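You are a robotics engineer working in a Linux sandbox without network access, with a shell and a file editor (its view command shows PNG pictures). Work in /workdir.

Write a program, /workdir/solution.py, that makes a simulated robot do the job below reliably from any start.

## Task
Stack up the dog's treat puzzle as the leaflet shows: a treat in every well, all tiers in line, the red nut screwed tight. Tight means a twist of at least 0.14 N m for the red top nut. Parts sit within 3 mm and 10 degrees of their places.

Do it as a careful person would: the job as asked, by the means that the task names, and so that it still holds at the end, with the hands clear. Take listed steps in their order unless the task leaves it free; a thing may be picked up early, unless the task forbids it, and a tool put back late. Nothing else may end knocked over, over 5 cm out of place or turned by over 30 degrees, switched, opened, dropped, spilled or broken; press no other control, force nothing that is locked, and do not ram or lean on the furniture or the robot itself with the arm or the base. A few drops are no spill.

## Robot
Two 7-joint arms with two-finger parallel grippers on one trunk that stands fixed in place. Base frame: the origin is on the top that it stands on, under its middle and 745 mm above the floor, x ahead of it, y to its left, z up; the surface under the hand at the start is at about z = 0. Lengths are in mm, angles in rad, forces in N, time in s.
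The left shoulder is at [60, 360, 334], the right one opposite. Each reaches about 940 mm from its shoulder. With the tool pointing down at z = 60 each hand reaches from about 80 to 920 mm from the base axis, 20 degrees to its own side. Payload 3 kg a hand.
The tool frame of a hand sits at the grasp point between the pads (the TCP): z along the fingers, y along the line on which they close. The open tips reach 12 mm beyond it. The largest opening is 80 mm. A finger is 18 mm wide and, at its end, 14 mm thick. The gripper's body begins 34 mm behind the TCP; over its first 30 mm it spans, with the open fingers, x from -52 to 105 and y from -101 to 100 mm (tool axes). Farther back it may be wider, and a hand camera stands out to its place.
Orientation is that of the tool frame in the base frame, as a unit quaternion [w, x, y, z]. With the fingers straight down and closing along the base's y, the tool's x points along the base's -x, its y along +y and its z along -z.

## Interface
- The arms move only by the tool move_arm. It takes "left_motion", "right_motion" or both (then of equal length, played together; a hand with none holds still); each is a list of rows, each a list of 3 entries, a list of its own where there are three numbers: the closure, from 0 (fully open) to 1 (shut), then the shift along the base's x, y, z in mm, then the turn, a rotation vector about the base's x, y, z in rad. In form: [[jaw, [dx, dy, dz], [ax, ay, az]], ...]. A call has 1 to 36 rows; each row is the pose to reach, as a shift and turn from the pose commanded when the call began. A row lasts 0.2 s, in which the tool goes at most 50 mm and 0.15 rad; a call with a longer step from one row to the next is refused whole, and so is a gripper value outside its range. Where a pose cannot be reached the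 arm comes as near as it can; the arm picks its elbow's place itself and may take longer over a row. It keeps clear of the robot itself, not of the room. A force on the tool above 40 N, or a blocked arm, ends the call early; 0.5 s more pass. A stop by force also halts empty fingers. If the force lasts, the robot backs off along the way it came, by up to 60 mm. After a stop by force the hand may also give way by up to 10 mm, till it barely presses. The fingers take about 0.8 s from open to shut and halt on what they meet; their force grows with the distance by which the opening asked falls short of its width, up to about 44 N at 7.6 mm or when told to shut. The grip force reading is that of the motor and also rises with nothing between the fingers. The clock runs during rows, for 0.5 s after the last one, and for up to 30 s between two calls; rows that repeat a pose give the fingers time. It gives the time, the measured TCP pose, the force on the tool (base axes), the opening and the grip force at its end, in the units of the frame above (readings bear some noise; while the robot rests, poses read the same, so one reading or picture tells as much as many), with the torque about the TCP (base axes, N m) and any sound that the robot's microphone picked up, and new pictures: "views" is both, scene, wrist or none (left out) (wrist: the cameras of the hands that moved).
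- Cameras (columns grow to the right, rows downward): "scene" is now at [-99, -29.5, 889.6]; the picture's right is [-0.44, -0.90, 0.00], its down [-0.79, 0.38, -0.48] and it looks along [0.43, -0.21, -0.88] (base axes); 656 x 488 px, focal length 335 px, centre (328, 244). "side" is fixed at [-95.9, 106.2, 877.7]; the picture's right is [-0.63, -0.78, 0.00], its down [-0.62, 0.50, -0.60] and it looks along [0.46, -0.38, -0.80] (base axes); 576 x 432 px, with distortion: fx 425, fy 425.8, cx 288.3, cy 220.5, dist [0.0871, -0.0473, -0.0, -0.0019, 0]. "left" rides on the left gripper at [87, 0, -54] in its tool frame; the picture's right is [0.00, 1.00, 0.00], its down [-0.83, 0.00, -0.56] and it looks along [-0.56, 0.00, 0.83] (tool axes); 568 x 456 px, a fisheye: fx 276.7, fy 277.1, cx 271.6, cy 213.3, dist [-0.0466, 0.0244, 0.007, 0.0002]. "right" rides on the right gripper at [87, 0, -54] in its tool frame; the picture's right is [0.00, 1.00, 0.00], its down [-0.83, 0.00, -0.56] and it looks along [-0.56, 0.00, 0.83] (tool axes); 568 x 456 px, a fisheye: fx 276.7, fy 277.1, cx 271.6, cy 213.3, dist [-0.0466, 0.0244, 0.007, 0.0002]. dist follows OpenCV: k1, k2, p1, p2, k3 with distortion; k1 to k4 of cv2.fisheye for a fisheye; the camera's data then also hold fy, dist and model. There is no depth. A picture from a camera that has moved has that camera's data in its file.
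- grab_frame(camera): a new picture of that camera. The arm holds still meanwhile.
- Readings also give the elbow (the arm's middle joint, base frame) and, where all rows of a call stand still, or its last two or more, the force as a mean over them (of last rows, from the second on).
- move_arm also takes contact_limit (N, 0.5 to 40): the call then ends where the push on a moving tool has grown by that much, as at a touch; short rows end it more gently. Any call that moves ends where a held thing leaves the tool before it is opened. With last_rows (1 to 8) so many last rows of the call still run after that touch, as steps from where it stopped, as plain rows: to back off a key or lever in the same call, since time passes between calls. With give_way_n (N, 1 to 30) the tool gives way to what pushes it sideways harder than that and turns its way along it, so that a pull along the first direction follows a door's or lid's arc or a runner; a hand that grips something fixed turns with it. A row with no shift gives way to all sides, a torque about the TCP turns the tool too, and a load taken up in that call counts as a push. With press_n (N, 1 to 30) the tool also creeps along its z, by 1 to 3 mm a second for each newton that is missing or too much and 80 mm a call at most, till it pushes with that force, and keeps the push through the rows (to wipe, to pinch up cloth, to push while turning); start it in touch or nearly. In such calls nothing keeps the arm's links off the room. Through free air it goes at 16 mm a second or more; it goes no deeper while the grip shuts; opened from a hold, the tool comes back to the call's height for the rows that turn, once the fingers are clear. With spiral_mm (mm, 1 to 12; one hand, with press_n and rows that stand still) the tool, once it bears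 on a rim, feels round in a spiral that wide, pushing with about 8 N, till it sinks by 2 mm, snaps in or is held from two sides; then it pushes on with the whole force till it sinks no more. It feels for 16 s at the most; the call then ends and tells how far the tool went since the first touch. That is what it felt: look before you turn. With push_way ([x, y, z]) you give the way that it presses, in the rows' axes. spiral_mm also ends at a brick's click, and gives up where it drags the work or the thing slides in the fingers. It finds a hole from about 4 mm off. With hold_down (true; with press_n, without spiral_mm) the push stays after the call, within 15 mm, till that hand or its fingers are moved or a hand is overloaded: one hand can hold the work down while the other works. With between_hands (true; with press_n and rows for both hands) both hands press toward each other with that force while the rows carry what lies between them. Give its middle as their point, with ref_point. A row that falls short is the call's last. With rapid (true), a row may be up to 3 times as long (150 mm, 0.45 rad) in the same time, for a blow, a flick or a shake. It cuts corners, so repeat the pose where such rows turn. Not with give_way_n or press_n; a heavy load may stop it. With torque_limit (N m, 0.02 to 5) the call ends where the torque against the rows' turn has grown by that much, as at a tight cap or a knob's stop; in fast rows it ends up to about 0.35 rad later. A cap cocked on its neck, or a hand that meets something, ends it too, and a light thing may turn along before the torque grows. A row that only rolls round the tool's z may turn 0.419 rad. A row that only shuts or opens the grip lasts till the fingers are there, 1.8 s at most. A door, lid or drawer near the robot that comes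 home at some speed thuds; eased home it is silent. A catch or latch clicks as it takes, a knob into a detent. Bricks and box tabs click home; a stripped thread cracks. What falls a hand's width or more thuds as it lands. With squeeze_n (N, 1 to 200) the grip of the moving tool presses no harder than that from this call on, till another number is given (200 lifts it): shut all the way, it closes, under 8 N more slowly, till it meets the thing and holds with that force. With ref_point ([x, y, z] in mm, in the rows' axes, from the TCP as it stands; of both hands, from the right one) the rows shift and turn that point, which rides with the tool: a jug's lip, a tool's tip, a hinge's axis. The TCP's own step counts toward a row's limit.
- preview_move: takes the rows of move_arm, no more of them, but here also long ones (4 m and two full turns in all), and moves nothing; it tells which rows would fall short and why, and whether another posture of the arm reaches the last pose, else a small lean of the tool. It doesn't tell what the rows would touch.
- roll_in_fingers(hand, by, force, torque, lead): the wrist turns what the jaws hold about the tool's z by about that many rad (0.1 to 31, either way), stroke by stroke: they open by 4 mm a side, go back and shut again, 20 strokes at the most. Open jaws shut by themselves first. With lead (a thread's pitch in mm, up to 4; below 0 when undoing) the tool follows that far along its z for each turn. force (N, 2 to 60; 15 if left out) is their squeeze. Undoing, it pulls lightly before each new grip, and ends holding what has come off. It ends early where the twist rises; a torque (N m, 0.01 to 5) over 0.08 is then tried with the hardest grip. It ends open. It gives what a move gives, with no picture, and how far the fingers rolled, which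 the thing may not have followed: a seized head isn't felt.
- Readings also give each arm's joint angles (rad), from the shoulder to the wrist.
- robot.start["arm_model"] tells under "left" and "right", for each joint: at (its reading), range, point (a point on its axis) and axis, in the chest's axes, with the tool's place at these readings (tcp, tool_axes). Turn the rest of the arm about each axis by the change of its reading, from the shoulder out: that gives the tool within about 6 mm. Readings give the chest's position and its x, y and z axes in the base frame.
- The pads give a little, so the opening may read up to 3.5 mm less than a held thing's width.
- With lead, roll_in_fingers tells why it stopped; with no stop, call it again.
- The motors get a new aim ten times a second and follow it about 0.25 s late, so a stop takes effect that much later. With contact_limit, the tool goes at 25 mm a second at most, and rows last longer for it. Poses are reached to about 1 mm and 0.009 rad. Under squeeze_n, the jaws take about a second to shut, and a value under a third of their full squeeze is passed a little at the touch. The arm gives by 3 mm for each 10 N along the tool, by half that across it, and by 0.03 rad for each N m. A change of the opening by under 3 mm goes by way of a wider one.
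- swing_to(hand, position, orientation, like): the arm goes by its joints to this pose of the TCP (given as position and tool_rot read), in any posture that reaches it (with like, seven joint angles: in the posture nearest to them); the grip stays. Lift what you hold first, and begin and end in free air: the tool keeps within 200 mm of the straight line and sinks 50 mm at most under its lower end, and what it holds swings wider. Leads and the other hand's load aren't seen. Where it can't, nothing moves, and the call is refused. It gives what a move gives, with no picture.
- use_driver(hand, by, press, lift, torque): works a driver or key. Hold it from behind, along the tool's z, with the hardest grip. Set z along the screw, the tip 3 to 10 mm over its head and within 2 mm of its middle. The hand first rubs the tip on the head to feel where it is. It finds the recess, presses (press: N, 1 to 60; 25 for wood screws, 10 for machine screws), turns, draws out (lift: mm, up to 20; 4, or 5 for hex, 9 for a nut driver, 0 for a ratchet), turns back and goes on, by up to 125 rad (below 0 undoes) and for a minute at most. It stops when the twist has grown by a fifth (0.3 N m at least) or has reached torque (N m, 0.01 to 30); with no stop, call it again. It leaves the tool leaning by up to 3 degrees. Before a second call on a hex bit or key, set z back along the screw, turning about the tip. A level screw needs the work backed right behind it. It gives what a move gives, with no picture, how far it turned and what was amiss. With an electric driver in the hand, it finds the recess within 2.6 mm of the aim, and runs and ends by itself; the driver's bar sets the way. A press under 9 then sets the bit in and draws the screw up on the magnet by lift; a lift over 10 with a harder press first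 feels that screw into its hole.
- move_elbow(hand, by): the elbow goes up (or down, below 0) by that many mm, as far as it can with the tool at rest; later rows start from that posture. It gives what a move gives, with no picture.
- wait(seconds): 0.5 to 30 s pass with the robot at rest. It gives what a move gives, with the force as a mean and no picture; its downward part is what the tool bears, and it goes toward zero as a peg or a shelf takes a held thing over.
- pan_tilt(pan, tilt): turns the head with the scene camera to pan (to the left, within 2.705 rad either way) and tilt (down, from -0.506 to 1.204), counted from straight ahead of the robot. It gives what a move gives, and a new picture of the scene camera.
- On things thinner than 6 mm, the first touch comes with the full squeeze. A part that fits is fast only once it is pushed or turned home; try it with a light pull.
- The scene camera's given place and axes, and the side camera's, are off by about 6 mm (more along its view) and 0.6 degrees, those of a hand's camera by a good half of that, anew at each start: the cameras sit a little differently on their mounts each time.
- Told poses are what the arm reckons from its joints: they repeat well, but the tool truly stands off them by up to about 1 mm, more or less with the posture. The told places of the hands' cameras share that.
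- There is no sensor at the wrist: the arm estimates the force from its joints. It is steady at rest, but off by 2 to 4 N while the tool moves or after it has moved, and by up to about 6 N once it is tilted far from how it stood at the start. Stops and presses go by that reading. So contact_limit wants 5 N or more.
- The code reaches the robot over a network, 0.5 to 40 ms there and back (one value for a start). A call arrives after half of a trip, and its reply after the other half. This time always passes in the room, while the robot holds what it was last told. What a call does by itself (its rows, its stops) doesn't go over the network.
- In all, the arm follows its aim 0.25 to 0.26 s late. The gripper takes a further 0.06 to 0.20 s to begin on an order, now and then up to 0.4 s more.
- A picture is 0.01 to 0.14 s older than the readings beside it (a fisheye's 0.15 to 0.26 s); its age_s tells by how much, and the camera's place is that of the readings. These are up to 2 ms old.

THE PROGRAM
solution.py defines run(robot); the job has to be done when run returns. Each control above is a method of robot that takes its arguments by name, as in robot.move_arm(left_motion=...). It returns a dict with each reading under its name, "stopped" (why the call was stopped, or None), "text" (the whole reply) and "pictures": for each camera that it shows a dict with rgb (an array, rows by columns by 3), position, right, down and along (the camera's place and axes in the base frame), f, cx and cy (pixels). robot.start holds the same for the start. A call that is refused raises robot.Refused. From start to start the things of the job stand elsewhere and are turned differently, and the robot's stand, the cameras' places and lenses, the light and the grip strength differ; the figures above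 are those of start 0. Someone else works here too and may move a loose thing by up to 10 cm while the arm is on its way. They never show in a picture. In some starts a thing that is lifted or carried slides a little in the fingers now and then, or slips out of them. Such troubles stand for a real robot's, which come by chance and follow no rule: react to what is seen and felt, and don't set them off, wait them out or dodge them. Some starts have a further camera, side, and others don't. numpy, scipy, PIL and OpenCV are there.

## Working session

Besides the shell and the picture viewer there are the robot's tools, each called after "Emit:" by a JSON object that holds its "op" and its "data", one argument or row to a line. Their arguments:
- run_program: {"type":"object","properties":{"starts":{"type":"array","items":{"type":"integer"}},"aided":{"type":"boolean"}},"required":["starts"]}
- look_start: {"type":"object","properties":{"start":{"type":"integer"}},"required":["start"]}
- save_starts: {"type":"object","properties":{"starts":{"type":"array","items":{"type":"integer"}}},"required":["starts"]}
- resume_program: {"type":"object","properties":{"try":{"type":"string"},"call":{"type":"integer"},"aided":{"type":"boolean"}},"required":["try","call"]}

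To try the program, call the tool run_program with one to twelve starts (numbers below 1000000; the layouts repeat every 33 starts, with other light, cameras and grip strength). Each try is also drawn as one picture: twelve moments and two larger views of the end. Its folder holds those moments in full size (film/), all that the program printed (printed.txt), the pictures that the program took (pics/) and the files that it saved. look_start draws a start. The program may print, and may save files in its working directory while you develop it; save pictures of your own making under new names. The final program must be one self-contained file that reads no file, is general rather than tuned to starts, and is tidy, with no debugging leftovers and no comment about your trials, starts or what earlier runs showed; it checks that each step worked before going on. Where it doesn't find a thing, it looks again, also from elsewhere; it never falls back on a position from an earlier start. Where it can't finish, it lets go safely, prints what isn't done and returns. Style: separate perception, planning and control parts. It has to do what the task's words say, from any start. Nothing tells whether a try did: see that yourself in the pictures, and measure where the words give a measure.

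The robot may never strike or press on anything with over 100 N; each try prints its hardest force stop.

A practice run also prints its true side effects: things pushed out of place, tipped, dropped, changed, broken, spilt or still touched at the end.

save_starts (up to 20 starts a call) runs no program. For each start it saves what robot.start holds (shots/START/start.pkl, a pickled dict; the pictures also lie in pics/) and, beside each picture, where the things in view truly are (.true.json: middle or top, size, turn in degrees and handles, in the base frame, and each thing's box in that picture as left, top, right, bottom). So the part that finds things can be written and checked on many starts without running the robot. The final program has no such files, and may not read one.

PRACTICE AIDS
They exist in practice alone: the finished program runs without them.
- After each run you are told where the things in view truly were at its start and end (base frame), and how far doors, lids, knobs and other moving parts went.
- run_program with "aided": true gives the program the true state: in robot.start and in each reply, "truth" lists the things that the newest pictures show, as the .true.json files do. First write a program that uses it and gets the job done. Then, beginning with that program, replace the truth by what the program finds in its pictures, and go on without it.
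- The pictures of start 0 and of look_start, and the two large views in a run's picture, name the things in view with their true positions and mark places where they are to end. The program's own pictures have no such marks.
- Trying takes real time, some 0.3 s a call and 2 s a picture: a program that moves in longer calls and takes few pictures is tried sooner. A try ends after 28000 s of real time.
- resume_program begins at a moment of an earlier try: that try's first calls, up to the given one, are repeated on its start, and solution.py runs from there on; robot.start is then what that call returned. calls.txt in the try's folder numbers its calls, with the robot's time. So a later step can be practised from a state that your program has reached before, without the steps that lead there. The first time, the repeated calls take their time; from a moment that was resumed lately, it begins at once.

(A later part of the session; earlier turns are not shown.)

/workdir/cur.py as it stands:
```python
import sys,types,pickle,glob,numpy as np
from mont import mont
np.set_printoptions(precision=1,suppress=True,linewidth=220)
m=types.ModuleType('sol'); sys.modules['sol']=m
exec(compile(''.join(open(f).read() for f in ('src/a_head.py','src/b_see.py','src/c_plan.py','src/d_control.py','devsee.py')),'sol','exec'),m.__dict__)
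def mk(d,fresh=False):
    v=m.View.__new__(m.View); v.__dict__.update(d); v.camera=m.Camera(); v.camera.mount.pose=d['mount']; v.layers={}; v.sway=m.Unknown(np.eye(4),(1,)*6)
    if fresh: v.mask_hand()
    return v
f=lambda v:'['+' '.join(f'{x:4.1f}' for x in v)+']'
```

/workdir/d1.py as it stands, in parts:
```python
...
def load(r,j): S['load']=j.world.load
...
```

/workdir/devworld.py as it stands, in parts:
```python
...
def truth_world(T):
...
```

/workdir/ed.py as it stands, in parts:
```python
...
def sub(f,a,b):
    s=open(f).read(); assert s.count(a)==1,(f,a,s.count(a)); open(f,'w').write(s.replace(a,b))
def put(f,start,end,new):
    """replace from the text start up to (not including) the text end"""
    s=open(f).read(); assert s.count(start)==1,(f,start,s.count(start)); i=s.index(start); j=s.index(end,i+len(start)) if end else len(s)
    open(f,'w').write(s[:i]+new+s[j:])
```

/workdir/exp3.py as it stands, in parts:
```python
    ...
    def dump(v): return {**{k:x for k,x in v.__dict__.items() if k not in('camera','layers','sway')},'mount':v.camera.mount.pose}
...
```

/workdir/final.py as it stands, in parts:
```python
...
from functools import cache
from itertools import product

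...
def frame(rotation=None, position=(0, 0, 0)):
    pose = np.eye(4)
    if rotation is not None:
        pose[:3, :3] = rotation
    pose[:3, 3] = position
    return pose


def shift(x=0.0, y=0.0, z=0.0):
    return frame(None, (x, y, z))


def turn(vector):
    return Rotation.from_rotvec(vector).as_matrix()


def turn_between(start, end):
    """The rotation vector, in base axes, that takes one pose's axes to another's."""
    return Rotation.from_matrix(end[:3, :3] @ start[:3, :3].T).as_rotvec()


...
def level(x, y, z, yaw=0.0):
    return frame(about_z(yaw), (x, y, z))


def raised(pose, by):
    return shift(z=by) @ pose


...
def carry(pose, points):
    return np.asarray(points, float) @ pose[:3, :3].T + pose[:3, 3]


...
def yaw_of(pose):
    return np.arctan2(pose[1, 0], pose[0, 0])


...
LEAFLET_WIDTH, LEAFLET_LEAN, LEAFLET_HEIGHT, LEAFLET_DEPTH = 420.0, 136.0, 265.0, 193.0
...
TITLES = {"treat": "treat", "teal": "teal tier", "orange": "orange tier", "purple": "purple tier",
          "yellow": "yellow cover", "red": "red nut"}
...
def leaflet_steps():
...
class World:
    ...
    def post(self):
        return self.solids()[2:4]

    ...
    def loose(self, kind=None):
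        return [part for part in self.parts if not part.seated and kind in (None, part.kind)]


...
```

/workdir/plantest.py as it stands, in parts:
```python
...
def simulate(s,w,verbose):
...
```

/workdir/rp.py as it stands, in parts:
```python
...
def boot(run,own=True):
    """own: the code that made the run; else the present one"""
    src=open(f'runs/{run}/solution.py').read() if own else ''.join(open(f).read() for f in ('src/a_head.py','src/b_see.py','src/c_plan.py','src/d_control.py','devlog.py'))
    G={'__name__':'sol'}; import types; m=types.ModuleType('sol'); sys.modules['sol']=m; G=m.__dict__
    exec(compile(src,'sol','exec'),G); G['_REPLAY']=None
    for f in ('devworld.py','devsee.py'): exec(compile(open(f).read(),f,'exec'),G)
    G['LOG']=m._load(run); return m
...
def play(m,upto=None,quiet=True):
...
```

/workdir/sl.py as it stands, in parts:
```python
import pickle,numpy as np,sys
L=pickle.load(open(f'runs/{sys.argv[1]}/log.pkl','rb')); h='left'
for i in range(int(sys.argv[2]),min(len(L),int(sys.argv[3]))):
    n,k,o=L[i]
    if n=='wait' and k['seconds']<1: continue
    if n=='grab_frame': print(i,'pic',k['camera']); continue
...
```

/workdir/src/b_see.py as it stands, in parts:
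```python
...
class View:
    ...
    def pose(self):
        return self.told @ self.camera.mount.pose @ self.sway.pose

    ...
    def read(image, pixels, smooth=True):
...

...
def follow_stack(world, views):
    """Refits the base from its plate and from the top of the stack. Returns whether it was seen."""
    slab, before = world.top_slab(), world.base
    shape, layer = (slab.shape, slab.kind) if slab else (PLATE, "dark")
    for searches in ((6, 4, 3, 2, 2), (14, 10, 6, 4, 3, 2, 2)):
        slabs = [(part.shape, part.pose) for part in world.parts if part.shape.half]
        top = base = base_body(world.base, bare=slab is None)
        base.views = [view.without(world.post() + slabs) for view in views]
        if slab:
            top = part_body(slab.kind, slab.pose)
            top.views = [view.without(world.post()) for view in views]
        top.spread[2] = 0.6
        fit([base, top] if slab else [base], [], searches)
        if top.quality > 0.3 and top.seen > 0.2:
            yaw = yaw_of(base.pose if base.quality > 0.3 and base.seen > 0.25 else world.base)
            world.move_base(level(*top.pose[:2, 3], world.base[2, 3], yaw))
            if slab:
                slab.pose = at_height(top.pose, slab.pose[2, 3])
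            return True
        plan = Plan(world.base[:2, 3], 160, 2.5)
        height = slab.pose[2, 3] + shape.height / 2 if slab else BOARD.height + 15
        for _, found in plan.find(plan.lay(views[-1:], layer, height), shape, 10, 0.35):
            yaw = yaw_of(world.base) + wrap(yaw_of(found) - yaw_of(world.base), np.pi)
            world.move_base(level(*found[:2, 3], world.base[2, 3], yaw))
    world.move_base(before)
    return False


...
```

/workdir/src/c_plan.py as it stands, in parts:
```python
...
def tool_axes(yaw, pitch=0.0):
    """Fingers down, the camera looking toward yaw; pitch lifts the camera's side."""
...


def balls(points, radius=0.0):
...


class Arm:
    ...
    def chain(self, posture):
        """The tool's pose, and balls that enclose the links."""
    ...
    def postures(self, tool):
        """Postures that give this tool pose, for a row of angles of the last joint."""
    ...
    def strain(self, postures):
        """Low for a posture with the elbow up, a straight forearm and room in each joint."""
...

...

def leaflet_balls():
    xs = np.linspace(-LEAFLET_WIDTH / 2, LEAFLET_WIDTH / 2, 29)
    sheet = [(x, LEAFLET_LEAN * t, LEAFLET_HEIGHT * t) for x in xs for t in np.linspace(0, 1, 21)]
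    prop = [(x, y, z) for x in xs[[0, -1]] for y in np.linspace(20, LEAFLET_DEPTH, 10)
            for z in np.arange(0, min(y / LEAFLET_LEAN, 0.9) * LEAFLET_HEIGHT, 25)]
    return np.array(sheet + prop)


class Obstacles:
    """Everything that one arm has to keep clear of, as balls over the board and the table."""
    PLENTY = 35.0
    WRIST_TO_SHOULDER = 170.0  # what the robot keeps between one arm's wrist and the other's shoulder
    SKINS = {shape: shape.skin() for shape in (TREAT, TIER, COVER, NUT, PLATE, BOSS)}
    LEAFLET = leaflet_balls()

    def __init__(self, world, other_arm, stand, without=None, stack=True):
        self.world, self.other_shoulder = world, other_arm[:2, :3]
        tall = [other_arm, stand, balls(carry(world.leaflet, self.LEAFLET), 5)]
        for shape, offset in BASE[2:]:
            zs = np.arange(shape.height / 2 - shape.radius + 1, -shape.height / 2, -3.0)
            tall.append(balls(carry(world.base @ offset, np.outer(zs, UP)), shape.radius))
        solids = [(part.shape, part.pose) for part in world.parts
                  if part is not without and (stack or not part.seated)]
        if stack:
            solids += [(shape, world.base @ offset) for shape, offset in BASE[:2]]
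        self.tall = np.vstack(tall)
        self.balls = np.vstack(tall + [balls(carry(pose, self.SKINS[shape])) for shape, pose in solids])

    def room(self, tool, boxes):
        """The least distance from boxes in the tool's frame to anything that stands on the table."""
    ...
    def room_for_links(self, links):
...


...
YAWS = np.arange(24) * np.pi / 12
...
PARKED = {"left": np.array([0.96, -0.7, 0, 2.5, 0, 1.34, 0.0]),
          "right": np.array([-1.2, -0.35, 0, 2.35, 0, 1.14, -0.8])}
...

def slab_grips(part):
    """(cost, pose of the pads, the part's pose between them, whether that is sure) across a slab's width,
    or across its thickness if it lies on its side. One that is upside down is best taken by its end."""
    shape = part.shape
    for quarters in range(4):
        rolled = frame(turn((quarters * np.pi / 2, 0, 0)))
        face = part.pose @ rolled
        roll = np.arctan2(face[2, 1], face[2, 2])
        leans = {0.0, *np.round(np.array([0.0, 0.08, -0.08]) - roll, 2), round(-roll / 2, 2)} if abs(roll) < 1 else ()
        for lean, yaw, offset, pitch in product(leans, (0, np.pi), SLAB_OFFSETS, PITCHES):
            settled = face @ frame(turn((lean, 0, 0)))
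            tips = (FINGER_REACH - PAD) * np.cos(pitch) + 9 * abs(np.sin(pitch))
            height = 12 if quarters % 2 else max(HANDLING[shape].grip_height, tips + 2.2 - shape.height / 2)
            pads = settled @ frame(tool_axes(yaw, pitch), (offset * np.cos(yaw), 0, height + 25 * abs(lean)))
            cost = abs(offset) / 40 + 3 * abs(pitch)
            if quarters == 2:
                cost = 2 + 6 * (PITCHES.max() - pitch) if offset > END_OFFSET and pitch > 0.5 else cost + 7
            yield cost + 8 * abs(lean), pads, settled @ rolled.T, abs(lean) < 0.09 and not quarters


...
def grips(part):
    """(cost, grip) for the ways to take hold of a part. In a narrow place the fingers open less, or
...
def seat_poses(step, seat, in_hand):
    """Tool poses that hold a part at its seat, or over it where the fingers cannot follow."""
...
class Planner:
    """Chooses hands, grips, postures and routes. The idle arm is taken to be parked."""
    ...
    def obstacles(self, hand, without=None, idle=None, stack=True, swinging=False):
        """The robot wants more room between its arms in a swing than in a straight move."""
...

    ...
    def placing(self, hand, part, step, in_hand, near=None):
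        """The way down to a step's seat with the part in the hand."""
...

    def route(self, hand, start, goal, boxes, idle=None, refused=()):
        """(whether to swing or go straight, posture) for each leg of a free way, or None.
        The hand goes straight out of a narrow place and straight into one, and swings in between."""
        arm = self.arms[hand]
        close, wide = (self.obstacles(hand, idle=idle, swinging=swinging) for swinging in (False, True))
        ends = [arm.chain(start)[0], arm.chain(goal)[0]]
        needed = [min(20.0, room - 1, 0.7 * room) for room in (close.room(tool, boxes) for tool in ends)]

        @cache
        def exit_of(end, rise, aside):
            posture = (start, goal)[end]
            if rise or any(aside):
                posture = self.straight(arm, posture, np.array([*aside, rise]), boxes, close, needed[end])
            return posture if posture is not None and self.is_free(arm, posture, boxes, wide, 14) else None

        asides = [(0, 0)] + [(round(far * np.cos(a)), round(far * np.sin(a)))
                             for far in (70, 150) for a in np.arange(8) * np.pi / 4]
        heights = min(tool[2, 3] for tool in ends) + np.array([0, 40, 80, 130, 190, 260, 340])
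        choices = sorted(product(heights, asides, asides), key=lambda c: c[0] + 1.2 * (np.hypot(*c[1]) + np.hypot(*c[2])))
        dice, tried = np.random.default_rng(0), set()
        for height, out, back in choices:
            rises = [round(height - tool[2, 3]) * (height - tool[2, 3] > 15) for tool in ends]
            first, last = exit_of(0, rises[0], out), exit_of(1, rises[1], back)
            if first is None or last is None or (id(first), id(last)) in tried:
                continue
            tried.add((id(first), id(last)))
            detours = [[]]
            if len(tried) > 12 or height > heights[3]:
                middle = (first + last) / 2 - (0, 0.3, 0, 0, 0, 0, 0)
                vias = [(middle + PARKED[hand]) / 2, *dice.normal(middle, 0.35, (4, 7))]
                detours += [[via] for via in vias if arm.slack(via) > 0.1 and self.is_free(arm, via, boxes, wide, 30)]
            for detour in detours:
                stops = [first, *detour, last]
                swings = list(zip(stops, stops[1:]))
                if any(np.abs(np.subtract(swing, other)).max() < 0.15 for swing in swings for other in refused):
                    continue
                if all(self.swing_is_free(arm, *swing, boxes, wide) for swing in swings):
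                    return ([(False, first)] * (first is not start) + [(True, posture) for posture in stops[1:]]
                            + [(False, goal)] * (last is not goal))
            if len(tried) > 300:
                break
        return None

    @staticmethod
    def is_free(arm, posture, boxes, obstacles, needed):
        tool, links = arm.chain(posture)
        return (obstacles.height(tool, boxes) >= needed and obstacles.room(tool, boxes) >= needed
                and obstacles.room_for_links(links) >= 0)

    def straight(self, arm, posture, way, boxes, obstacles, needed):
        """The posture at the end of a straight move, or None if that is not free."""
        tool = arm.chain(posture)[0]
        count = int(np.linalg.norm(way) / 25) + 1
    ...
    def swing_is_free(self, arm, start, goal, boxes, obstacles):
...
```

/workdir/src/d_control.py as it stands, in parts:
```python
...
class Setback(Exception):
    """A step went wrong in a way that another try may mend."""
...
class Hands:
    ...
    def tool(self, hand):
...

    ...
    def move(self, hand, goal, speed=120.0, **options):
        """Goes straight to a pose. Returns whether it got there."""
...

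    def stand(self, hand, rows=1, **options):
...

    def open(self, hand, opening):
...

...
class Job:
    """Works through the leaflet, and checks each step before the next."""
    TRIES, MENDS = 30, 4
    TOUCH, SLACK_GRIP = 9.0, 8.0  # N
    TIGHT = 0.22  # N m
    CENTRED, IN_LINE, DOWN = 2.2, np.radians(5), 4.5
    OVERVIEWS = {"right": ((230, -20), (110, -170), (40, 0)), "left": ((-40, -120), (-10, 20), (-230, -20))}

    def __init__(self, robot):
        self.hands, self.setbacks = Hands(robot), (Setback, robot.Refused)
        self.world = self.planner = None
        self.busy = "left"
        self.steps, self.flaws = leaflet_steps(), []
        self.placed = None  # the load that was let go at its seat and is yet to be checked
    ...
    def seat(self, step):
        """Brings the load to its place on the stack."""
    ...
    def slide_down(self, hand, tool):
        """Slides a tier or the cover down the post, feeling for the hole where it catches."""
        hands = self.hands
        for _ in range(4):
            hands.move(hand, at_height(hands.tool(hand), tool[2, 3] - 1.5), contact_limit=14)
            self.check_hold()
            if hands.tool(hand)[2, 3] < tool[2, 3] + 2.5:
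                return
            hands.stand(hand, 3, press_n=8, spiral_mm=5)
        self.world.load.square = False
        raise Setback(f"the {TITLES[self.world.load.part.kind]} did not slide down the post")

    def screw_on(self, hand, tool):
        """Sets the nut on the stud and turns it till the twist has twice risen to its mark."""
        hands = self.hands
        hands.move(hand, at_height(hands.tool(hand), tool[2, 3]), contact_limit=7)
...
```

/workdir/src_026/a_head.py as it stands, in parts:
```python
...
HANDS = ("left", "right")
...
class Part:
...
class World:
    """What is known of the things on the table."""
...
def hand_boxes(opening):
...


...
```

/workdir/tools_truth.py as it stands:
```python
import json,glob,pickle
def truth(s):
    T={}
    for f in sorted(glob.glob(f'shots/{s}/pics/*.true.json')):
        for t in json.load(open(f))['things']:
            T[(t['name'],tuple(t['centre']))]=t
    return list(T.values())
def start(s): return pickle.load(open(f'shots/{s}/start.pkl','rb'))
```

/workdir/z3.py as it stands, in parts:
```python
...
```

```bash
cd /workdir; python3 sl.py 026_start9 344 372 | cut -c1-230; cat runs/026_start9/printed.txt | uniq -c | head -40
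```

```text
345 pic right
346 swing r t581.2 [462.1, -261.3, 123.1] 30.0 0.2 [-1.1, 1.8, 0.6]  
347 move_ r t581.9 [462.2, -261.4, 123.2] 30.0 0.1 [-1.1, 1.7, 0.6]  
349 pic right
350 move_ r t584.6 [461.9, -260.8, 42.6] 30.0 0.1 [0.6, 2.5, 0.9]  
351 move_ r contact_limit=5 t586.4 [462.9, -261.2, 37.4] 30.0 0.1 [-0.2, 2.4, 0.9] stopped in row 6 (right hand): the force on the tool changed by as muc 
352 move_ r press_n=8 push_way=[0, 0, -1] t587.8 [463.1, -261.2, 37.3] 30.0 0.0 [-2.3, 1.9, 6.6]  
353 move_ r press_n=8 push_way=[0, 0, -1] t588.7 [463.1, -257.7, 37.7] 30.0 0.3 [-1.1, 1.0, 2.1] stopped in row 3 (right hand): the force on the tool passed its limit  
354 move_ r t590.1 [462.1, -258.8, 122.3] 30.0 0.0 [0.4, 1.2, 0.2]  
356 pic right
357 swing r t596.5 [462.2, -261.1, 123.3] 30.0 0.0 [-1.5, 1.3, 0.0]  
358 move_ r t597.3 [462.1, -261.0, 123.2] 30.0 0.0 [-1.3, 1.6, -0.1]  
360 pic right
361 move_ r t599.9 [462.2, -260.2, 42.8] 30.0 0.0 [-1.3, 2.9, 0.9]  
362 move_ r contact_limit=5 t601.6 [462.1, -260.1, 37.5] 30.0 0.1 [-2.4, 2.1, 2.2] stopped in row 6 (right hand): the force on the tool changed by as muc 
363 move_ r press_n=8 push_way=[0, 0, -1] t602.9 [462.3, -260.0, 37.5] 30.0 0.0 [-4.9, 1.4, 9.2]  
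364 move_ r press_n=8 push_way=[0, 0, -1] t606.0 [444.6, -193.0, 37.5] 29.3 0.2 [-0.5, -4.6, 9.1]  
365 move_ r t607.4 [443.5, -192.5, 120.7] 30.0 0.1 [-1.2, 0.6, 0.0]  
367 pic right
368 swing r t613.2 [450.9, -138.1, 88.3] 30.0 0.2 [-1.5, 1.6, 0.1]  
369 move_ r t614.2 [400.8, -87.3, 88.6] 30.0 0.1 [-0.8, 0.3, -1.0]  
370 move_ r t615.3 [401.4, -88.1, 88.6] 70.1 0.0 [-0.8, -0.5, -0.4]  
      1 experiment middrop
      1    (slip injected) 50
      1 Trying again: the teal tier is not between the fingers
      1 64 studied teal [('[448 -272 31]', 25)] true [([447.0, -272.0, 31.0], 23, 116.0)]
      1 75-88 laid teal (was 25)
      1    (slip injected) 136
      1 Trying again: the orange tier is not between the fingers
      1 152 studied orange [('[384 -188 27]', 17)] true [([384.0, -187.0, 28.0], 17, 135.0)]
      1 164-174 laid orange (was 17)
      1    (slip injected) 212
      1 Trying again: the purple tier is not between the fingers
      1 226 studied purple [('[365 -146 21]', 180)] true [([365.0, -144.0, 21.0], 180, -39.0)]
      1    !257 move_arm stopped in row 3 (right hand): the held thing left the tool; the commanded pose is now the measured one
      1 240-261 laid purple (was 180)
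      1 270 studied purple [('[393 -115 21]', 0)] true [([392.0, -116.0, 21.0], 0, 146.0)]
      1    (slip injected) 308
      1 Trying again: the yellow cover is not between the fingers
      1 322 studied yellow [('[444 -273 27]', 19)] true [([443.0, -273.0, 28.0], 20, 117.0)]
      1 Trying again: the yellow cover is not between the fingers
      1 346 studied yellow [('[468 -260 17]', 0)] true [([467.0, -260.0, 17.0], 0, 114.0)]
      1    !353 move_arm stopped in row 3 (right hand): the force on the tool passed its limit at 40 N (the readings are from after the
      1 356 t591 dragged yellow by [-17.9 67.7 0.0] now [449.9 -192.7 17.1]
      1 367 t608 dragged yellow by [-17.9 67.7 0.0] now [444.5 -190.3 17.0]
      1    !389 swing_to stopped (right hand): the held thing left the tool; the commanded pose is now the measured one
      1 Trying again: the yellow cover is not between the fingers
      1 404 studied yellow [('[446 -157 24]', 6)] true [([445.0, -157.0, 24.0], 7, 130.0)]
      1    (slip injected) 442
      1 Trying again: the red nut is not between the fingers
      1 456 studied red [('[374 -302 135]', 0)] true [([373.0, -302.0, 135.0], 2, 75.0)]
      1 The puzzle is stacked and its nut is tight.
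      1 S13 r p 1.0. r 1.0. r 1.0. p r 1.0. 0.0.
      1 MB 329 real 2157 s; cpu 126 calls 493
```

```bash
cd /workdir; cat > z.py <<'E'
from rp import *
import time,pickle
m=boot('026_start3',own=True); P=print
f=lambda v,k=0:'['+' '.join(f'{x:.{k}f}' for x in v)+']'
R=m.Planner.route; cases=[]
def route(s,hand,a,b,boxes,idle=None,refused=()):
    r=R(s,hand,a,b,boxes,idle,refused)
    if r is None:
        w=s.world; cases.append(dict(hand=hand,a=a,b=b,boxes=boxes,idle=idle,board=w.board,base=w.base,leaflet=w.leaflet,parts=[(p.kind,p.pose,p.seated) for p in w.parts],start={k:m.LOG[0][2][k] for k in ('arm_model','chest position')}))
        if len(cases)>=12: raise SystemExit
    return r
m.Planner.route=route
play(m); C=cases; cases=[]
m=boot('026_start12',own=True); R=m.Planner.route; m.Planner.route=route; play(m)
pickle.dump(C+cases,open('noroute.pkl','wb')); print(len(C),len(cases))
E
python3 z.py; cat > t_route.py <<'E'
import sys,time,pickle,numpy as np
for f in ('src/a_head.py','src/c_plan.py'): exec(compile(open(f).read(),f,'exec'))
np.set_printoptions(precision=1,suppress=True,linewidth=200)
def case(c):
    w=World(c['board'],c['base'],c['leaflet'],[Part(*p) for p in c['parts']]); return Planner(c['start'],w)
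CASES=pickle.load(open('noroute.pkl','rb'))
if __name__=='__main__':
  for c in CASES:
    P=case(c); t=time.time(); r=P.route(c['hand'],c['a'],c['b'],c['boxes'],c['idle']); arm=P.arms[c['hand']]
    print(f'{time.time()-t:.1f}s',c['a'],c['b'],r and [('S' if s else 'm')+str(arm.chain(q)[0][:3,3].round()) for s,q in r])
E
cat > z2.py <<'E'
from t_route import *
for c in (CASES[0],CASES[4],CASES[12]):
    P=case(c); h=c['hand']; arm=P.arms[h]; close,wide=(P.obstacles(h,idle=c['idle'],swinging=k) for k in (0,1))
    print('case',c['a'],c['b'])
    for q in (c['a'],c['b']):
        n=[]
        for rise in (0,40,80,130,190,260):
            k=0
            for aside in [(0,0)]+[(far*np.cos(a),far*np.sin(a)) for far in (70,150) for a in np.arange(8)*np.pi/4]:
                p=P.straight(arm,q,np.array([*aside,rise+1.]),c['boxes'],close,20)
                k+=p is not None and P.is_free(arm,p,c['boxes'],wide,14)
            n.append(k)
        print(' exits',n,'to park',P.route(h,q,PARKED[h],c['boxes'],c['idle']) is not None)
E
python3 z2.py
```

```text
-- 
-- replay differs at 71: log has wait, program calls move_arm
12 0Traceback (most recent call last):
  File "/workdir/z2.py", line 2, in <module>
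    for c in (CASES[0],CASES[4],CASES[12]):
                                ~~~~~^^^^
IndexError: list index out of range
```

```bash
cd /workdir; sed -i 's/CASES\[12\]/CASES[8]/' z2.py; python3 z2.py; python3 sl.py 026_start3 214 232 | cut -c1-150
```

```text
case [ 2.1  0.3 -0.9  2.6 -0.8  0.7 -0.6] [-0.2  0.4  1.1  2.5 -0.2  1.7 -2.9]
 exits [np.int64(0), np.int64(1), np.int64(0), 0, np.int64(0), 0] to park True
 exits [np.int64(1), np.int64(1), np.int64(1), np.int64(1), 0, 0] to park True
case [ 2.1  0.3 -0.9  2.6 -0.8  0.7 -0.6] [ 0.9  0.2 -0.3  2.5  0.6  1.6 -2.9]
 exits [np.int64(0), np.int64(1), np.int64(0), 0, np.int64(0), 0] to park True
 exits [np.int64(8), np.int64(9), np.int64(9), np.int64(5), np.int64(3), np.int64(3)] to park True
case [ 2.1  0.3 -0.9  2.6 -0.8  0.7 -0.6] [ 0.2  0.1  0.4  2.6  1.   1.3 -2.7]
 exits [np.int64(0), np.int64(1), np.int64(0), 0, np.int64(0), 0] to park True
 exits [np.int64(11), np.int64(10), np.int64(10), np.int64(5), np.int64(4), np.int64(2)] to park True
214 swing l t362.6 [255.5, 81.0, 414.6] 30.0 0.1 [2.0, -0.3, -0.6]  
215 move_ r t363.6 [219.7, -841.9, 368.1] 63.7 0.0 [2.3, -0.5, 0.1]  
216 swing r t365.7 [413.8, -627.9, 331.3] 63.7 0.2 [-0.7, -1.8, -0.8]  
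217 swing r t370.5 [238.4, -107.2, 88.4] 63.7 0.2 [1.5, -2.1, -1.3]  
218 move_ r t371.4 [287.2, -57.7, 88.1] 63.7 0.1 [-1.4, -1.8, -1.3]  
219 move_ r t372.4 [286.9, -57.8, 88.2] 69.9 0.1 [0.3, 0.3, -1.9]  
221 pic right
222 move_ r t374.9 [321.1, -84.5, 44.5] 69.9 0.0 [0.5, -2.3, -1.9]  
224 pic right
225 move_ r contact_limit=9.0 t379.8 [335.1, -94.3, 27.6] 69.9 0.1 [1.3, -0.7, -2.8]  
226 move_ r squeeze_n=200 t381.1 [335.1, -94.9, 27.7] 53.7 23.0 [1.5, 0.7, -1.2]  
227 move_ r t382.4 [286.3, -58.8, 89.0] 53.7 23.1 [-0.4, -1.6, -3.0]  
229 pic right
231 pic right
```

```bash
cd /workdir; python3 - <<'E'
import pickle,numpy as np
L=pickle.load(open('runs/026_start9/log.pkl','rb'))
for i in (352,353,363,364):
    n,k,o=L[i]; print(i,len(k['right_motion']),np.round(k['right_motion'][0][1],1),o['right_tool_rot'],o['right_moment'],o['right_joint angles'],o['right_elbow'],o['stopped'],o.get('sound'))
print(L[353][2]['text'][-700:])
for i in (349,356): print([(t['name'],t['centre'],t['yaw']) for t in L[i][2]['truth'] if t['name'][:6] in('yellow','puzzle')])
print(L[257][2]['stopped'],L[256][2]['right_opening'],L[257][2]['right_opening'],L[258][2]['right_opening'])
E
grep -h -i "hardest" runs/026_start9/*.txt; tail -3 runs/026_start9/calls.txt; grep -l dragged runs/0*/printed.txt; grep -h "passed its limit" runs/02*/printed.txt | cut -c1-120
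```

```text
352 4 [0. 0. 0.] [0.01, 0.989, 0.074, -0.129] [-0.33, -0.17, 0.08] [0.152, 0.36, 0.075, 2.477, -0.012, 0.565, -3.053] [244.9, -324.9, 600.9] None None
353 13 [-1.4  5.2  0. ] [0.01, 0.989, 0.074, -0.129] [-0.15, -0.11, 0.03] [0.155, 0.361, 0.079, 2.473, -0.012, 0.569, -3.046] [245.0, -324.1, 601.1] stopped in row 3 (right hand): the force on the tool passed its limit at 40 N (the readings are from after the stop); the commanded pose is now the measured one None
363 4 [0. 0. 0.] [0.01, 0.989, 0.073, -0.131] [-0.29, -0.33, 0.18] [0.185, 0.358, 0.049, 2.475, 0.01, 0.571, -3.065] [244.0, -321.0, 601.0] None None
364 13 [-1.4  5.2  0. ] [0.009, 0.989, 0.071, -0.129] [-0.26, -0.25, 0.04] [0.264, 0.367, 0.12, 2.466, 0.031, 0.564, -2.932] [241.0, -300.9, 600.1] None None

right_position: [463.1, -257.7, 37.7]
right_tool_rot: [0.01, 0.989, 0.074, -0.129]
right_wrist_force: [-1.1, 1.0, 2.1]
right_moment: [-0.15, -0.11, 0.03]
right_opening: 30.0
right_gripper_force: 0.3
right_joint angles: [0.155, 0.361, 0.079, 2.473, -0.012, 0.569, -3.046]
right_elbow: [245.0, -324.1, 601.1]
right joints allow a turn about the tool's z of: [5.76, -1.222]
chest position: [0.1, -0.0, 333.9]
chest axes: [[1.0, 0.0, 0.0], [0.0, 1.0, 0.0], [0.0, 0.0, 1.0]]
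head pan, tilt: [-0.468, 1.063]
stops so far: 1, the hardest at 40 N
stopped in row 3 (right hand): the force on the tool passed its limit at 40 N (the readings are from after the stop); the commanded pose is now the measured one
[('yellow puzzle cover', [467.0, -260.0, 17.0], 114.0), ('puzzle base', [357.0, -265.0, 74.0], -45.0), ('puzzle leaflet', [629.0, -64.0, 133.0], -45.0)]
[('yellow puzzle cover', [467.0, -259.0, 17.0], 114.0), ('puzzle base', [357.0, -265.0, 74.0], -45.0), ('puzzle leaflet', [629.0, -64.0, 133.0], -45.0)]
stopped in row 3 (right hand): the held thing left the tool; the commanded pose is now the measured one 52.3 43.9 16.3
490 1003.9 s wait
491 1003.9 s grab_frame
492 1007.1 s swing_to
runs/023_start19/printed.txt
runs/023_start6/printed.txt
runs/023_start8/printed.txt
runs/026_start9/printed.txt
   !278 swing_to stopped (left hand): the force on the tool passed its limit at 40 N (the readings are from after the st
   !353 move_arm stopped in row 3 (right hand): the force on the tool passed its limit at 40 N (the readings are from af
```

```bash
cd /workdir; cat ed.py; cat > e.py <<'E'
from ed import *
# 1 lean
sub(C,'''    or across its thickness if it lies on its side. One that is upside down is best taken by its end."""''',
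'''    or across its thickness if it lies on its side. One that is upside down is best taken by its end.
    The pads give enough to leave a slab as it lies, if they lean only a little."""''')
sub(C,'''            settled = face @ frame(turn((lean, 0, 0)))
''','''            leant, slight = face @ frame(turn((lean, 0, 0))), abs(lean) < 0.09
''')
sub(C,"pads = settled @ frame(tool_axes(yaw, pitch), (offset","pads = leant @ frame(tool_axes(yaw, pitch), (offset")
sub(C,"yield cost + 8 * abs(lean), pads, settled @ rolled.T, abs(lean) < 0.09 and not quarters","yield cost + 8 * abs(lean), pads, part.pose if slight else leant @ rolled.T, slight and not quarters")
# 2 twist
sub(D,'''        """Slides a tier or the cover down the post, feeling for the hole where it catches."""
        hands = self.hands
''','''        """Slides a tier or the cover down the post. Where it catches, the hand feels for the hole
        and then turns it back into line."""
        hands, load = self.hands, self.world.load
''')
sub(D,'''            hands.stand(hand, 3, press_n=8, spiral_mm=5)
        self.world.load.square = False
        raise Setback(f"the {TITLES[self.world.load.part.kind]} did not slide down the post")
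''','''            hands.stand(hand, 3, press_n=8, spiral_mm=5)
            now = hands.tool(hand)
            hole = (now @ load.in_hand)[:3, 3]
            hands.move(hand, level(*hole, turn_between(now, tool)[2]) @ shift(*-hole) @ raised(now, 2))
        load.square = False
        raise Setback(f"the {TITLES[load.part.kind]} did not slide down the post")
''')
sub(D,"2.2, np.radians(5), 4.5","2.2, np.radians(3), 4.5")
# 3 base yaw
sub(B,'''            yaw = yaw_of(base.pose if base.quality > 0.3 and base.seen > 0.25 else world.base)
''','''            yaw = yaw_of(base.pose)
            if slab and (base.quality < 0.55 or base.seen < 0.4):
                yaw = yaw_of(world.base) + turn_between(slab.pose, top.pose)[2]
''')
# 4 furniture
put(C,'def leaflet_balls():','class Obstacles:','''def leaflet_balls():
    xs = np.linspace(-LEAFLET_WIDTH / 2, LEAFLET_WIDTH / 2, 29)
    sheet = [(x, LEAFLET_LEAN * t, LEAFLET_HEIGHT * t) for x in xs for t in np.linspace(0, 1, 21)]
    prop = [(x, y, z) for x in xs[[0, -1]] for y in np.linspace(20, LEAFLET_DEPTH, 10)
            for z in np.arange(0, min(y / LEAFLET_LEAN, 0.9) * LEAFLET_HEIGHT, 25)]
    return balls(sheet + prop, 5)


def furniture_balls():
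    """The fridge behind the leaflet and the counter at the table's end, in the leaflet's frame."""
    fridge_plan = [(x, 305) for x in range(-270, 500, 70)] + [(-270, y) for y in range(375, 700, 70)]
    fridge = [(x, y, z) for x, y in fridge_plan for z in range(60, 900, 70)]
    counter = [(x, y, z) for y in range(-470, 300, 70) for x, z in ((520, 60), (520, 125), (600, 125))]
    return balls(fridge + counter, 80)


''')
sub(C,"    LEAFLET = leaflet_balls()\n","    BACKDROP = np.vstack([leaflet_balls(), furniture_balls()])\n")
sub(C,"balls(carry(world.leaflet, self.LEAFLET), 5)]","balls(carry(world.leaflet, self.BACKDROP[:, :3]), self.BACKDROP[:, 3])]")
# 5 route
put(C,'    def route(self','    @staticmethod\n    def is_free','''    def route(self, hand, start, goal, boxes, idle=None, refused=()):
        """(whether to swing or go straight, posture) for each leg of a free way, or None.
        The hand goes straight out of a narrow place and straight into one, and swings in between."""
        arm = self.arms[hand]
        close, wide = (self.obstacles(hand, idle=idle, swinging=swinging) for swinging in (False, True))

        def passable(*swing):
            was_refused = any(np.abs(np.subtract(swing, other)).max() < 0.15 for other in refused)
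            return not was_refused and self.swing_is_free(arm, *swing, boxes, wide)

        exits = []
        for pair in islice(self.exits(arm, start, goal, boxes, close, wide), 60):
            exits.append(pair)
            if passable(*pair):
                stops = pair
                break
        else:
            stops = detour(exits, self.stations(arm, (start + goal) / 2, boxes, wide), passable)
        if stops is None:
            return None
        return ([(False, stops[0])] * (stops[0] is not start) + [(True, posture) for posture in stops[1:]]
                + [(False, goal)] * (stops[-1] is not goal))

    def exits(self, arm, start, goal, boxes, close, wide):
        """Pairs of postures in free air, a straight move from the start and from the goal; the nearest first."""
        ends = [arm.chain(start)[0], arm.chain(goal)[0]]
        needed = [min(20.0, room - 1, 0.7 * room) for room in (close.room(tool, boxes) for tool in ends)]

        @cache
        def exit_of(end, way):
            posture = (start, goal)[end]
            if any(way):
                posture = self.straight(arm, posture, np.array(way), boxes, close, needed[end])
            return posture if posture is not None and self.is_free(arm, posture, boxes, wide, 14) else None

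        asides = [(0, 0)] + [(far * np.cos(yaw), far * np.sin(yaw)) for far in (70, 150) for yaw in YAWS[::3]]
        heights = min(tool[2, 3] for tool in ends) + np.array([0, 40, 80, 130, 190, 260, 340])
        choices = sorted(product(heights, asides, asides), key=lambda c: c[0] + 1.2 * np.hypot(*zip(*c[1:])).sum())
        ways = [tuple((*aside, (height - tool[2, 3]) * (height - tool[2, 3] > 15)) for aside, tool in zip(both, ends))
                for height, *both in choices]
        for out, back in dict.fromkeys(ways):
            if exit_of(0, out) is not None and exit_of(1, back) is not None:
                yield exit_of(0, out), exit_of(1, back)

    def stations(self, arm, like, boxes, obstacles):
        """Postures in the free air over the board, those most like a given one first."""
        places = carry(self.world.board, [*product((-210, -70, 70, 210), (-90, 40), (200, 310))])
        found = [arm.postures(frame(tool_axes(yaw), place)) for place, yaw in product(places, YAWS[::3])]
        best = [postures[arm.strain(postures).argmin()] for postures in found if len(postures)]
        free = [posture for posture in best if self.is_free(arm, posture, boxes, obstacles, 30)]
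        return sorted(free, key=lambda posture: np.linalg.norm(posture - like))

''')
sub(C,'def slab_grips(part):','''def detour(exits, stations, passable):
    """Postures that lead by way of one or two stations from the first of a pair of exits to the last; or None."""
    firsts, lasts = ([*{id(pair[end]): pair[end] for pair in exits}.values()][:8] for end in (0, 1))
    paths = [[first] for first in firsts]
    for _ in range(2):
        longer, unreached = [], []
        for station in stations:
            path = next((path for path in paths if passable(path[-1], station)), None)
            if path is None:
                unreached.append(station)
                continue
            longer.append(path + [station])
            for last in lasts:
                if passable(station, last):
                    return path + [station, last]
        paths, stations = longer[:20], unreached
    return None


def slab_grips(part):''')
sub(A,"from itertools import product","from itertools import islice, product")
E
python3 e.py; python3 t_route.py
```

```text
A,B,C,D='src/a_head.py','src/b_see.py','src/c_plan.py','src/d_control.py'
def sub(f,a,b):
    s=open(f).read(); assert s.count(a)==1,(f,a,s.count(a)); open(f,'w').write(s.replace(a,b))
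def put(f,start,end,new):
    """replace from the text start up to (not including) the text end"""
    s=open(f).read(); assert s.count(start)==1,(f,start,s.count(start)); i=s.index(start); j=s.index(end,i+len(start)) if end else len(s)
    open(f,'w').write(s[:i]+new+s[j:])
2.9s [ 2.1  0.3 -0.9  2.6 -0.8  0.7 -0.6] [-0.2  0.4  1.1  2.5 -0.2  1.7 -2.9] ['m[ 392. -165.  129.]', 'S[ 412. -108.  320.]', 'S[ 321. -200.  320.]', 'S[ 253. -226.  171.]', 'm[ 203. -176.  171.]']
0.9s [ 2.1  0.3 -0.9  2.6 -0.8  0.7 -0.6] [ 0.6  0.2  0.2  2.4  0.2  1.7 -3. ] ['m[ 392. -165.  129.]', 'S[ 412. -108.  320.]', 'S[ 288. -134.  171.]', 'm[ 218. -134.  171.]']
0.7s [ 2.1  0.3 -0.9  2.6 -0.8  0.7 -0.6] [ 0.7  0.3  0.1  2.2  0.2  1.7 -3. ] ['m[ 392. -165.  129.]', 'S[ 412. -108.  320.]', 'S[ 316. -106.  171.]', 'm[ 246. -106.  171.]']
1.7s [ 2.1  0.3 -0.9  2.6 -0.8  0.7 -0.6] [ 0.4  0.1  0.4  2.5  0.2  1.6 -3. ] ['m[ 392. -165.  129.]', 'S[ 412. -108.  320.]', 'S[ 245. -149.  171.]', 'm[ 175. -149.  171.]']
0.7s [ 2.1  0.3 -0.9  2.6 -0.8  0.7 -0.6] [ 0.9  0.2 -0.3  2.5  0.6  1.6 -2.9] ['m[ 392. -165.  129.]', 'S[ 412. -108.  320.]', 'S[213. -87. 171.]']
0.6s [ 2.1  0.3 -0.9  2.6 -0.8  0.7 -0.6] [ 0.7  0.3  0.1  2.3  0.3  1.7 -3. ] ['m[ 392. -165.  129.]', 'S[ 412. -108.  320.]', 'S[ 288. -106.  171.]', 'm[ 218. -106.  171.]']
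0.7s [ 2.1  0.3 -0.9  2.6 -0.8  0.7 -0.6] [ 0.5  0.3  0.2  2.3  0.6  1.6 -2.8] ['m[ 392. -165.  129.]', 'S[ 412. -108.  320.]', 'S[241. -59. 171.]']
0.7s [ 2.1  0.3 -0.9  2.6 -0.8  0.7 -0.6] [ 0.8  0.4  0.1  2.2  0.3  1.7 -3. ] ['m[ 392. -165.  129.]', 'S[ 412. -108.  320.]', 'S[ 295. -127.  171.]', 'm[246. -78. 171.]']
0.8s [ 2.1  0.3 -0.9  2.6 -0.8  0.7 -0.6] [ 0.2  0.1  0.4  2.6  1.   1.3 -2.7] ['m[ 392. -165.  129.]', 'S[ 412. -108.  320.]', 'S[246. -41. 171.]']
0.7s [ 2.1  0.3 -0.9  2.6 -0.8  0.7 -0.6] [-0.2  0.1  0.8  2.7  1.   1.3 -2.7] ['m[ 392. -165.  129.]', 'S[ 412. -108.  320.]', 'S[310.  51. 171.]', 'm[203. -55. 171.]']
4.7s [ 2.1  0.3 -0.9  2.6 -0.8  0.7 -0.6] [-1.   1.1  1.4  2.8  0.1  0.3 -1.8] None
0.6s [ 2.1  0.3 -0.9  2.6 -0.8  0.7 -0.6] [ 1.   0.2 -0.3  2.4  0.7  1.6 -2.8] ['m[ 392. -165.  129.]', 'S[ 412. -108.  320.]', 'S[213. -59. 171.]']
```

```bash
cd /workdir; bash pall.sh; cat p0.txt p1.txt | awk '{print $1,$2}' | tr '\n' ' '; cat > z2.py <<'E'
import sys,time,numpy as np
for f in ('src/a_head.py','src/c_plan.py','devworld.py'): exec(compile(open(f).read(),f,'exec'))
from tools_truth import truth,start
np.set_printoptions(precision=0,suppress=True,linewidth=200)
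for s in range(33):
    st=start(s); w=truth_world(truth(s)); P=Planner(st,w); q={h:np.array(st[h+'_joint angles']) for h in HANDS}; bx=hand_boxes(80)
    F=balls(carry(w.leaflet,furniture_balls()[:,:3]),80); O=P.obstacles('left'); O.balls=F; O.tall=F; O.other_shoulder=O.other_shoulder+9999
    r=P.route('left',q['left'],PARKED['left'],bx,q['right'])
    T,l=P.arms['left'].chain(q['left']); T2,l2=P.arms['left'].chain(PARKED['left'])
    print(s,f'start {O.room(T,bx):.0f} {O.room_for_links(l):.0f} park {O.room(T2,bx):.0f} {O.room_for_links(l2):.0f}',r and len(r),end=' | ')
E
python3 z2.py
```

```text
2 16s NOROUTE-pick[ 322. -228.  171.][163. 100.  77.] R NOROUTE-lay[163. 100.  77.][ 455. -174.   73.] R R
10 18s [teal [ 678. -406.] r p-1 r-13 c0.9 o62 x39] [DRAG orange [ 516. -165.] r p0 r0 c0.0 [-25.   0.   0.] 2s] R R
19 11s [DRAG orange [ 209. -315.] l p25 r0 c1.6 [ 22. -39.   0.] 2s] r
29 58s r [teal [ 545. -438.] r p-15 r5 c0.5 o70 x-50] [treat [  11. -180.] l p-15 r0 c1.9 o48 x1] R [treat [ 277. -490.] r p15 r0 c3.2 o40 x-1] R r [yellow [ 481. -375.] r p15 r0 c0.1 o70 x37] [relay red [ 494. -271.] t0 r p0 r0 c0.0 o51 > NOLAY]
31 13s r r [DRAG yellow [ 575. -227.] r p0 r0 c0.0 [-24.   6.   0.] 2s]
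0 8s 2 16s 4 10s 6 7s 8 7s 10 18s 12 10s 14 6s 16 18s 18 14s 20 8s 22 13s 24 9s 26 18s 28 8s 30 8s 32 9s 1 7s 3 10s 5 28s 7 24s 9 14s 11 7s 13 11s 15 20s 17 13s 19 11s 21 15s 23 7s 25 13s 27 12s 29 58s 31 13s 0 start 35 99 park 35 226 1 | 1 start 35 142 park 35 249 1 | 2 start 35 70 park 35 217 1 | 3 start 35 100 park 35 223 1 | 4 start 35 79 park 35 217 1 | 5 start 35 124 park 35 217 1 | 6 start 11 11 park 35 217 2 | 7 start 35 96 park 35 219 1 | 8 start 35 91 park 35 230 1 | 9 start 35 106 park 35 217 1 | 10 start 35 107 park 35 223 1 | 11 start 35 88 park 35 217 1 | 12 start 35 78 park 35 217 1 | 13 start 35 71 park 35 217 1 | 14 start 35 56 park 35 217 1 | 15 start 35 73 park 35 217 1 | 16 start 35 68 park 35 217 1 | 17 start 35 76 park 35 217 1 | 18 start 35 69 park 35 217 1 | 19 start 20 27 park 35 246 1 | 20 start 35 90 park 35 217 1 | 21 start 35 76 park 35 217 1 | 22 start 35 37 park 35 207 1 | 23 start 35 98 park 35 196 1 | 24 start 35 81 park 35 217 1 | 25 start 35 72 park 35 217 1 | 26 start 35 110 park 35 237 1 | 27 start 35 76 park 35 217 1 | 28 start 35 76 park 35 229 1 | 29 start 18 12 park 35 154 2 | 30 start 35 89 park 35 238 1 | 31 start 35 105 park 35 217 1 | 32 start 35 54 park 35 217 1 | 
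```

```bash
cd /workdir; sed 's#src/#src_026/#g' plantest.py > z3.py; python3 z3.py '[2,29]' | cut -c1-700 & cat > z2.py <<'E'
exec(open('plantest.py').read().split("if __name__")[0])
R=Planner.route
def route(s,hand,a,b,boxes,idle=None,refused=()):
    r=R(s,hand,a,b,boxes,idle,refused)
    if r is None:
        arm=s.arms[hand]; close,wide=(s.obstacles(hand,idle=idle,swinging=k) for k in (0,1)); np.set_printoptions(precision=1)
        E=list(s.exits(arm,a,b,boxes,close,wide)); print(hand,a,b,len(E),len({id(e[0]) for e in E}),len({id(e[1]) for e in E}),[k for k,e in enumerate(E) if s.swing_is_free(arm,*e,boxes,wide)][:5])
        for q in (a,b):
            T,l=arm.chain(q); print(T[:3,3],T[:3,2],close.room(T,boxes),close.room_for_links(l),wide.room_for_links(l))
        print([arm.chain(q)[0][:3,3] for q in {id(e[1]):e[1] for e in E}.values()][:8],len(s.stations(arm,a,boxes,wide)))
    return r
Planner.route=route
simulate(2,truth_world(truth(2)),0)
E
python3 z2.py; wait
```

```text
right [ 0.4 -0.4 -0.   2.9  0.1  0.9  0.3] [ 1.8  0.5 -0.2  2.1 -0.5  1.1 -0.5] 0 0 0 []
[ 321.6 -227.5  170.7] [-0.3  0.  -1. ] 33.66657361422633 41.99999999999997 41.99999999999997
[163.1  99.8  76.9] [ 0.6 -0.5 -0.7] 10.300778989978973 19.30456519412111 -15.153355105660637
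[] 88
right [ 1.8  0.5 -0.2  2.1 -0.5  1.1 -0.5] [ 0.3  0.4  0.1  2.3  0.2  1.  -2.9] 0 0 0 []
[163.1  99.8  76.9] [ 0.6 -0.5 -0.7] 10.300778989978973 19.30456519412111 -15.153355105660637
[ 454.7 -173.5   73.3] [-0.5 -0.  -0.9] 34.55865483507251 42.00000000000003 42.00000000000003
[] 88
2 16s NOROUTE-pick[ 321.6 -227.5  170.7][163.1  99.8  76.9] R NOROUTE-lay[163.1  99.8  76.9][ 454.7 -173.5   73.3] R R
2 15s NOROUTE-pick[ 322. -228.  171.][163. 100.  77.] R NOROUTE-lay[163. 100.  77.][ 455. -174.   73.] R R
29 127s [relay treat [ 235. -445.] t90 r p47 r0 c3.1 o40 > r p48 r0 c1.3] [teal [ 545. -438.] r p-15 r0 c1.0 o70 x-50] [treat [  11. -180.] l p-15 r0 c1.9 o48 x1] R [treat [ 277. -490.] r p15 r0 c3.2 o40 x-1] [relay purple [197. -37.] t0 l p0 r0 c0.1 o70 > NOLAY] R [relay treat [ 336. -201.] t89 l p-27 r0 c1.0 o48 > l p48 r0 c0.9] [yellow [ 481. -375.] r p15 r0 c0.1 o70 x37] [relay red [ 494. -271.] t0 r p0 r0 c0.0 o51 > NOLAY]
```

```bash
cd /workdir; cat dbgplan.py; cat > z2.py <<'E'
exec(open('plantest.py').read().split("if __name__")[0])
s=29; w=truth_world(truth(s)); P=Planner(start(s),w); print('base',w.base[:3,3],np.degrees(yaw_of(w.base)),'leaflet',w.leaflet[:3,3],np.degrees(yaw_of(w.leaflet)),'board',w.board[:3,3],np.degrees(yaw_of(w.board)))
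print([(p.kind,p.pose[:3,3].round()) for p in w.parts])
steps=leaflet_steps()
for st in steps[:-1]:
    p=w.loose(st.kind)[0]; p.pose=w.seat(st); p.seated=True
nut=w.loose('red')[0]
for h in HANDS:
  for c,g in grips(nut)[:1]:
    print(h,P.placing(h,nut,steps[-1],g.in_hand) is not None)
    O=P.obstacles(h,nut,stack=False); bx=hand_boxes(44)
    for T in seat_poses(steps[-1],w.seat(steps[-1]),g.in_hand)[::2]:
        Q=P.arms[h].postures(T); print('  ',O.room(T,bx).round(),len(Q),max([O.room_for_links(P.arms[h].chain(q)[1]) for q in Q[::5]],default=None))
E
python3 z2.py
```

```text
def why_pick(P,part):
    GS=[g for c,g in grips(part)][::3]
    for hand in HANDS:
        obs=P.obstacles(hand,part); arm=P.arms[hand]; R=[]
        for g in GS:
            T=g.tool; bx=hand_boxes(g.opening); R.append([min(obs.room(backed(T,z),bx) for z in (0,17,38,60,85)),obs.height(T,bx),0,-99,np.degrees(np.arcsin(T[2,0])),np.degrees(yaw_of(T)),g.opening])
            if R[-1][0]>-6 and R[-1][1]>0:
                Q=arm.postures(T); R[-1][3]=max([obs.room_for_links(arm.chain(q)[1]) for q in Q[::15]],default=-99); R[-1][2]=len(arm.postures(backed(T,85)))
        R=np.array(R); k=np.argsort(-np.minimum(np.minimum(R[:,0],R[:,3]),R[:,1]+2))[0]
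        if R[k,3]==-99: k=np.argmax(np.minimum(R[:,0],R[:,1]+2))
        T=GS[k].tool; bx=hand_boxes(GS[k].opening); w=min(((obs.room(backed(T,z),bx[i:i+1]),i,z) for z in (0,17,38,60,85) for i in range(len(bx))))
        L=carry(inverse(backed(T,w[2])),obs.balls[:,:3]); d=np.linalg.norm(np.maximum(np.maximum(bx[w[1],0]-L,L-bx[w[1],1]),0),axis=1)-obs.balls[:,3]
        print('  ',hand[0],part.kind,part.pose[:3,3],round(np.degrees(tilt_of(part.pose))),R[k],'box',w[1],'z',w[2],obs.balls[d.argmin()])
base [ 286. -336.   10.] -45.0 leaflet [ 503. -212.    0.] -46.0 board [ 329. -293.   10.] -45.0
[('teal', array([ 545., -438.,   21.])), ('orange', array([ 248., -141.,   21.])), ('purple', array([197., -37.,  21.])), ('yellow', array([ 481., -375.,   17.])), ('treat', array([ 277., -490.,    8.])), ('treat', array([ 434., -600.,   18.])), ('treat', array([ 222., -481.,    8.])), ('treat', array([ 235., -445.,   12.])), ('treat', array([ 301., -194.,   18.])), ('treat', array([ 565., -542.,    8.])), ('treat', array([  11., -180.,   18.])), ('treat', array([ 434., -250.,   18.])), ('red', array([ 494., -271.,   21.]))]
left False
   18.0 37 -0.2423008874272341
   18.0 36 1.9816382478636854
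   18.0 35 -12.689394430825956
   18.0 17 -56.17656127767471
   -4.0 13 -4.140499716306493
   -4.0 31 0.8966391926250594
   18.0 37 0.3360567369143723
   18.0 37 -0.22528132565827264
   18.0 36 1.9985656184550749
   18.0 36 1.4395043773849636
   -4.0 36 0.8796654079461916
   -4.0 37 0.31905989200922136
right False
   18.0 0 None
   18.0 0 None
   18.0 0 None
   18.0 0 None
   18.0 0 None
   18.0 0 None
   18.0 0 None
   18.0 0 None
   18.0 0 None
   18.0 0 None
   18.0 0 None
   18.0 0 None
```

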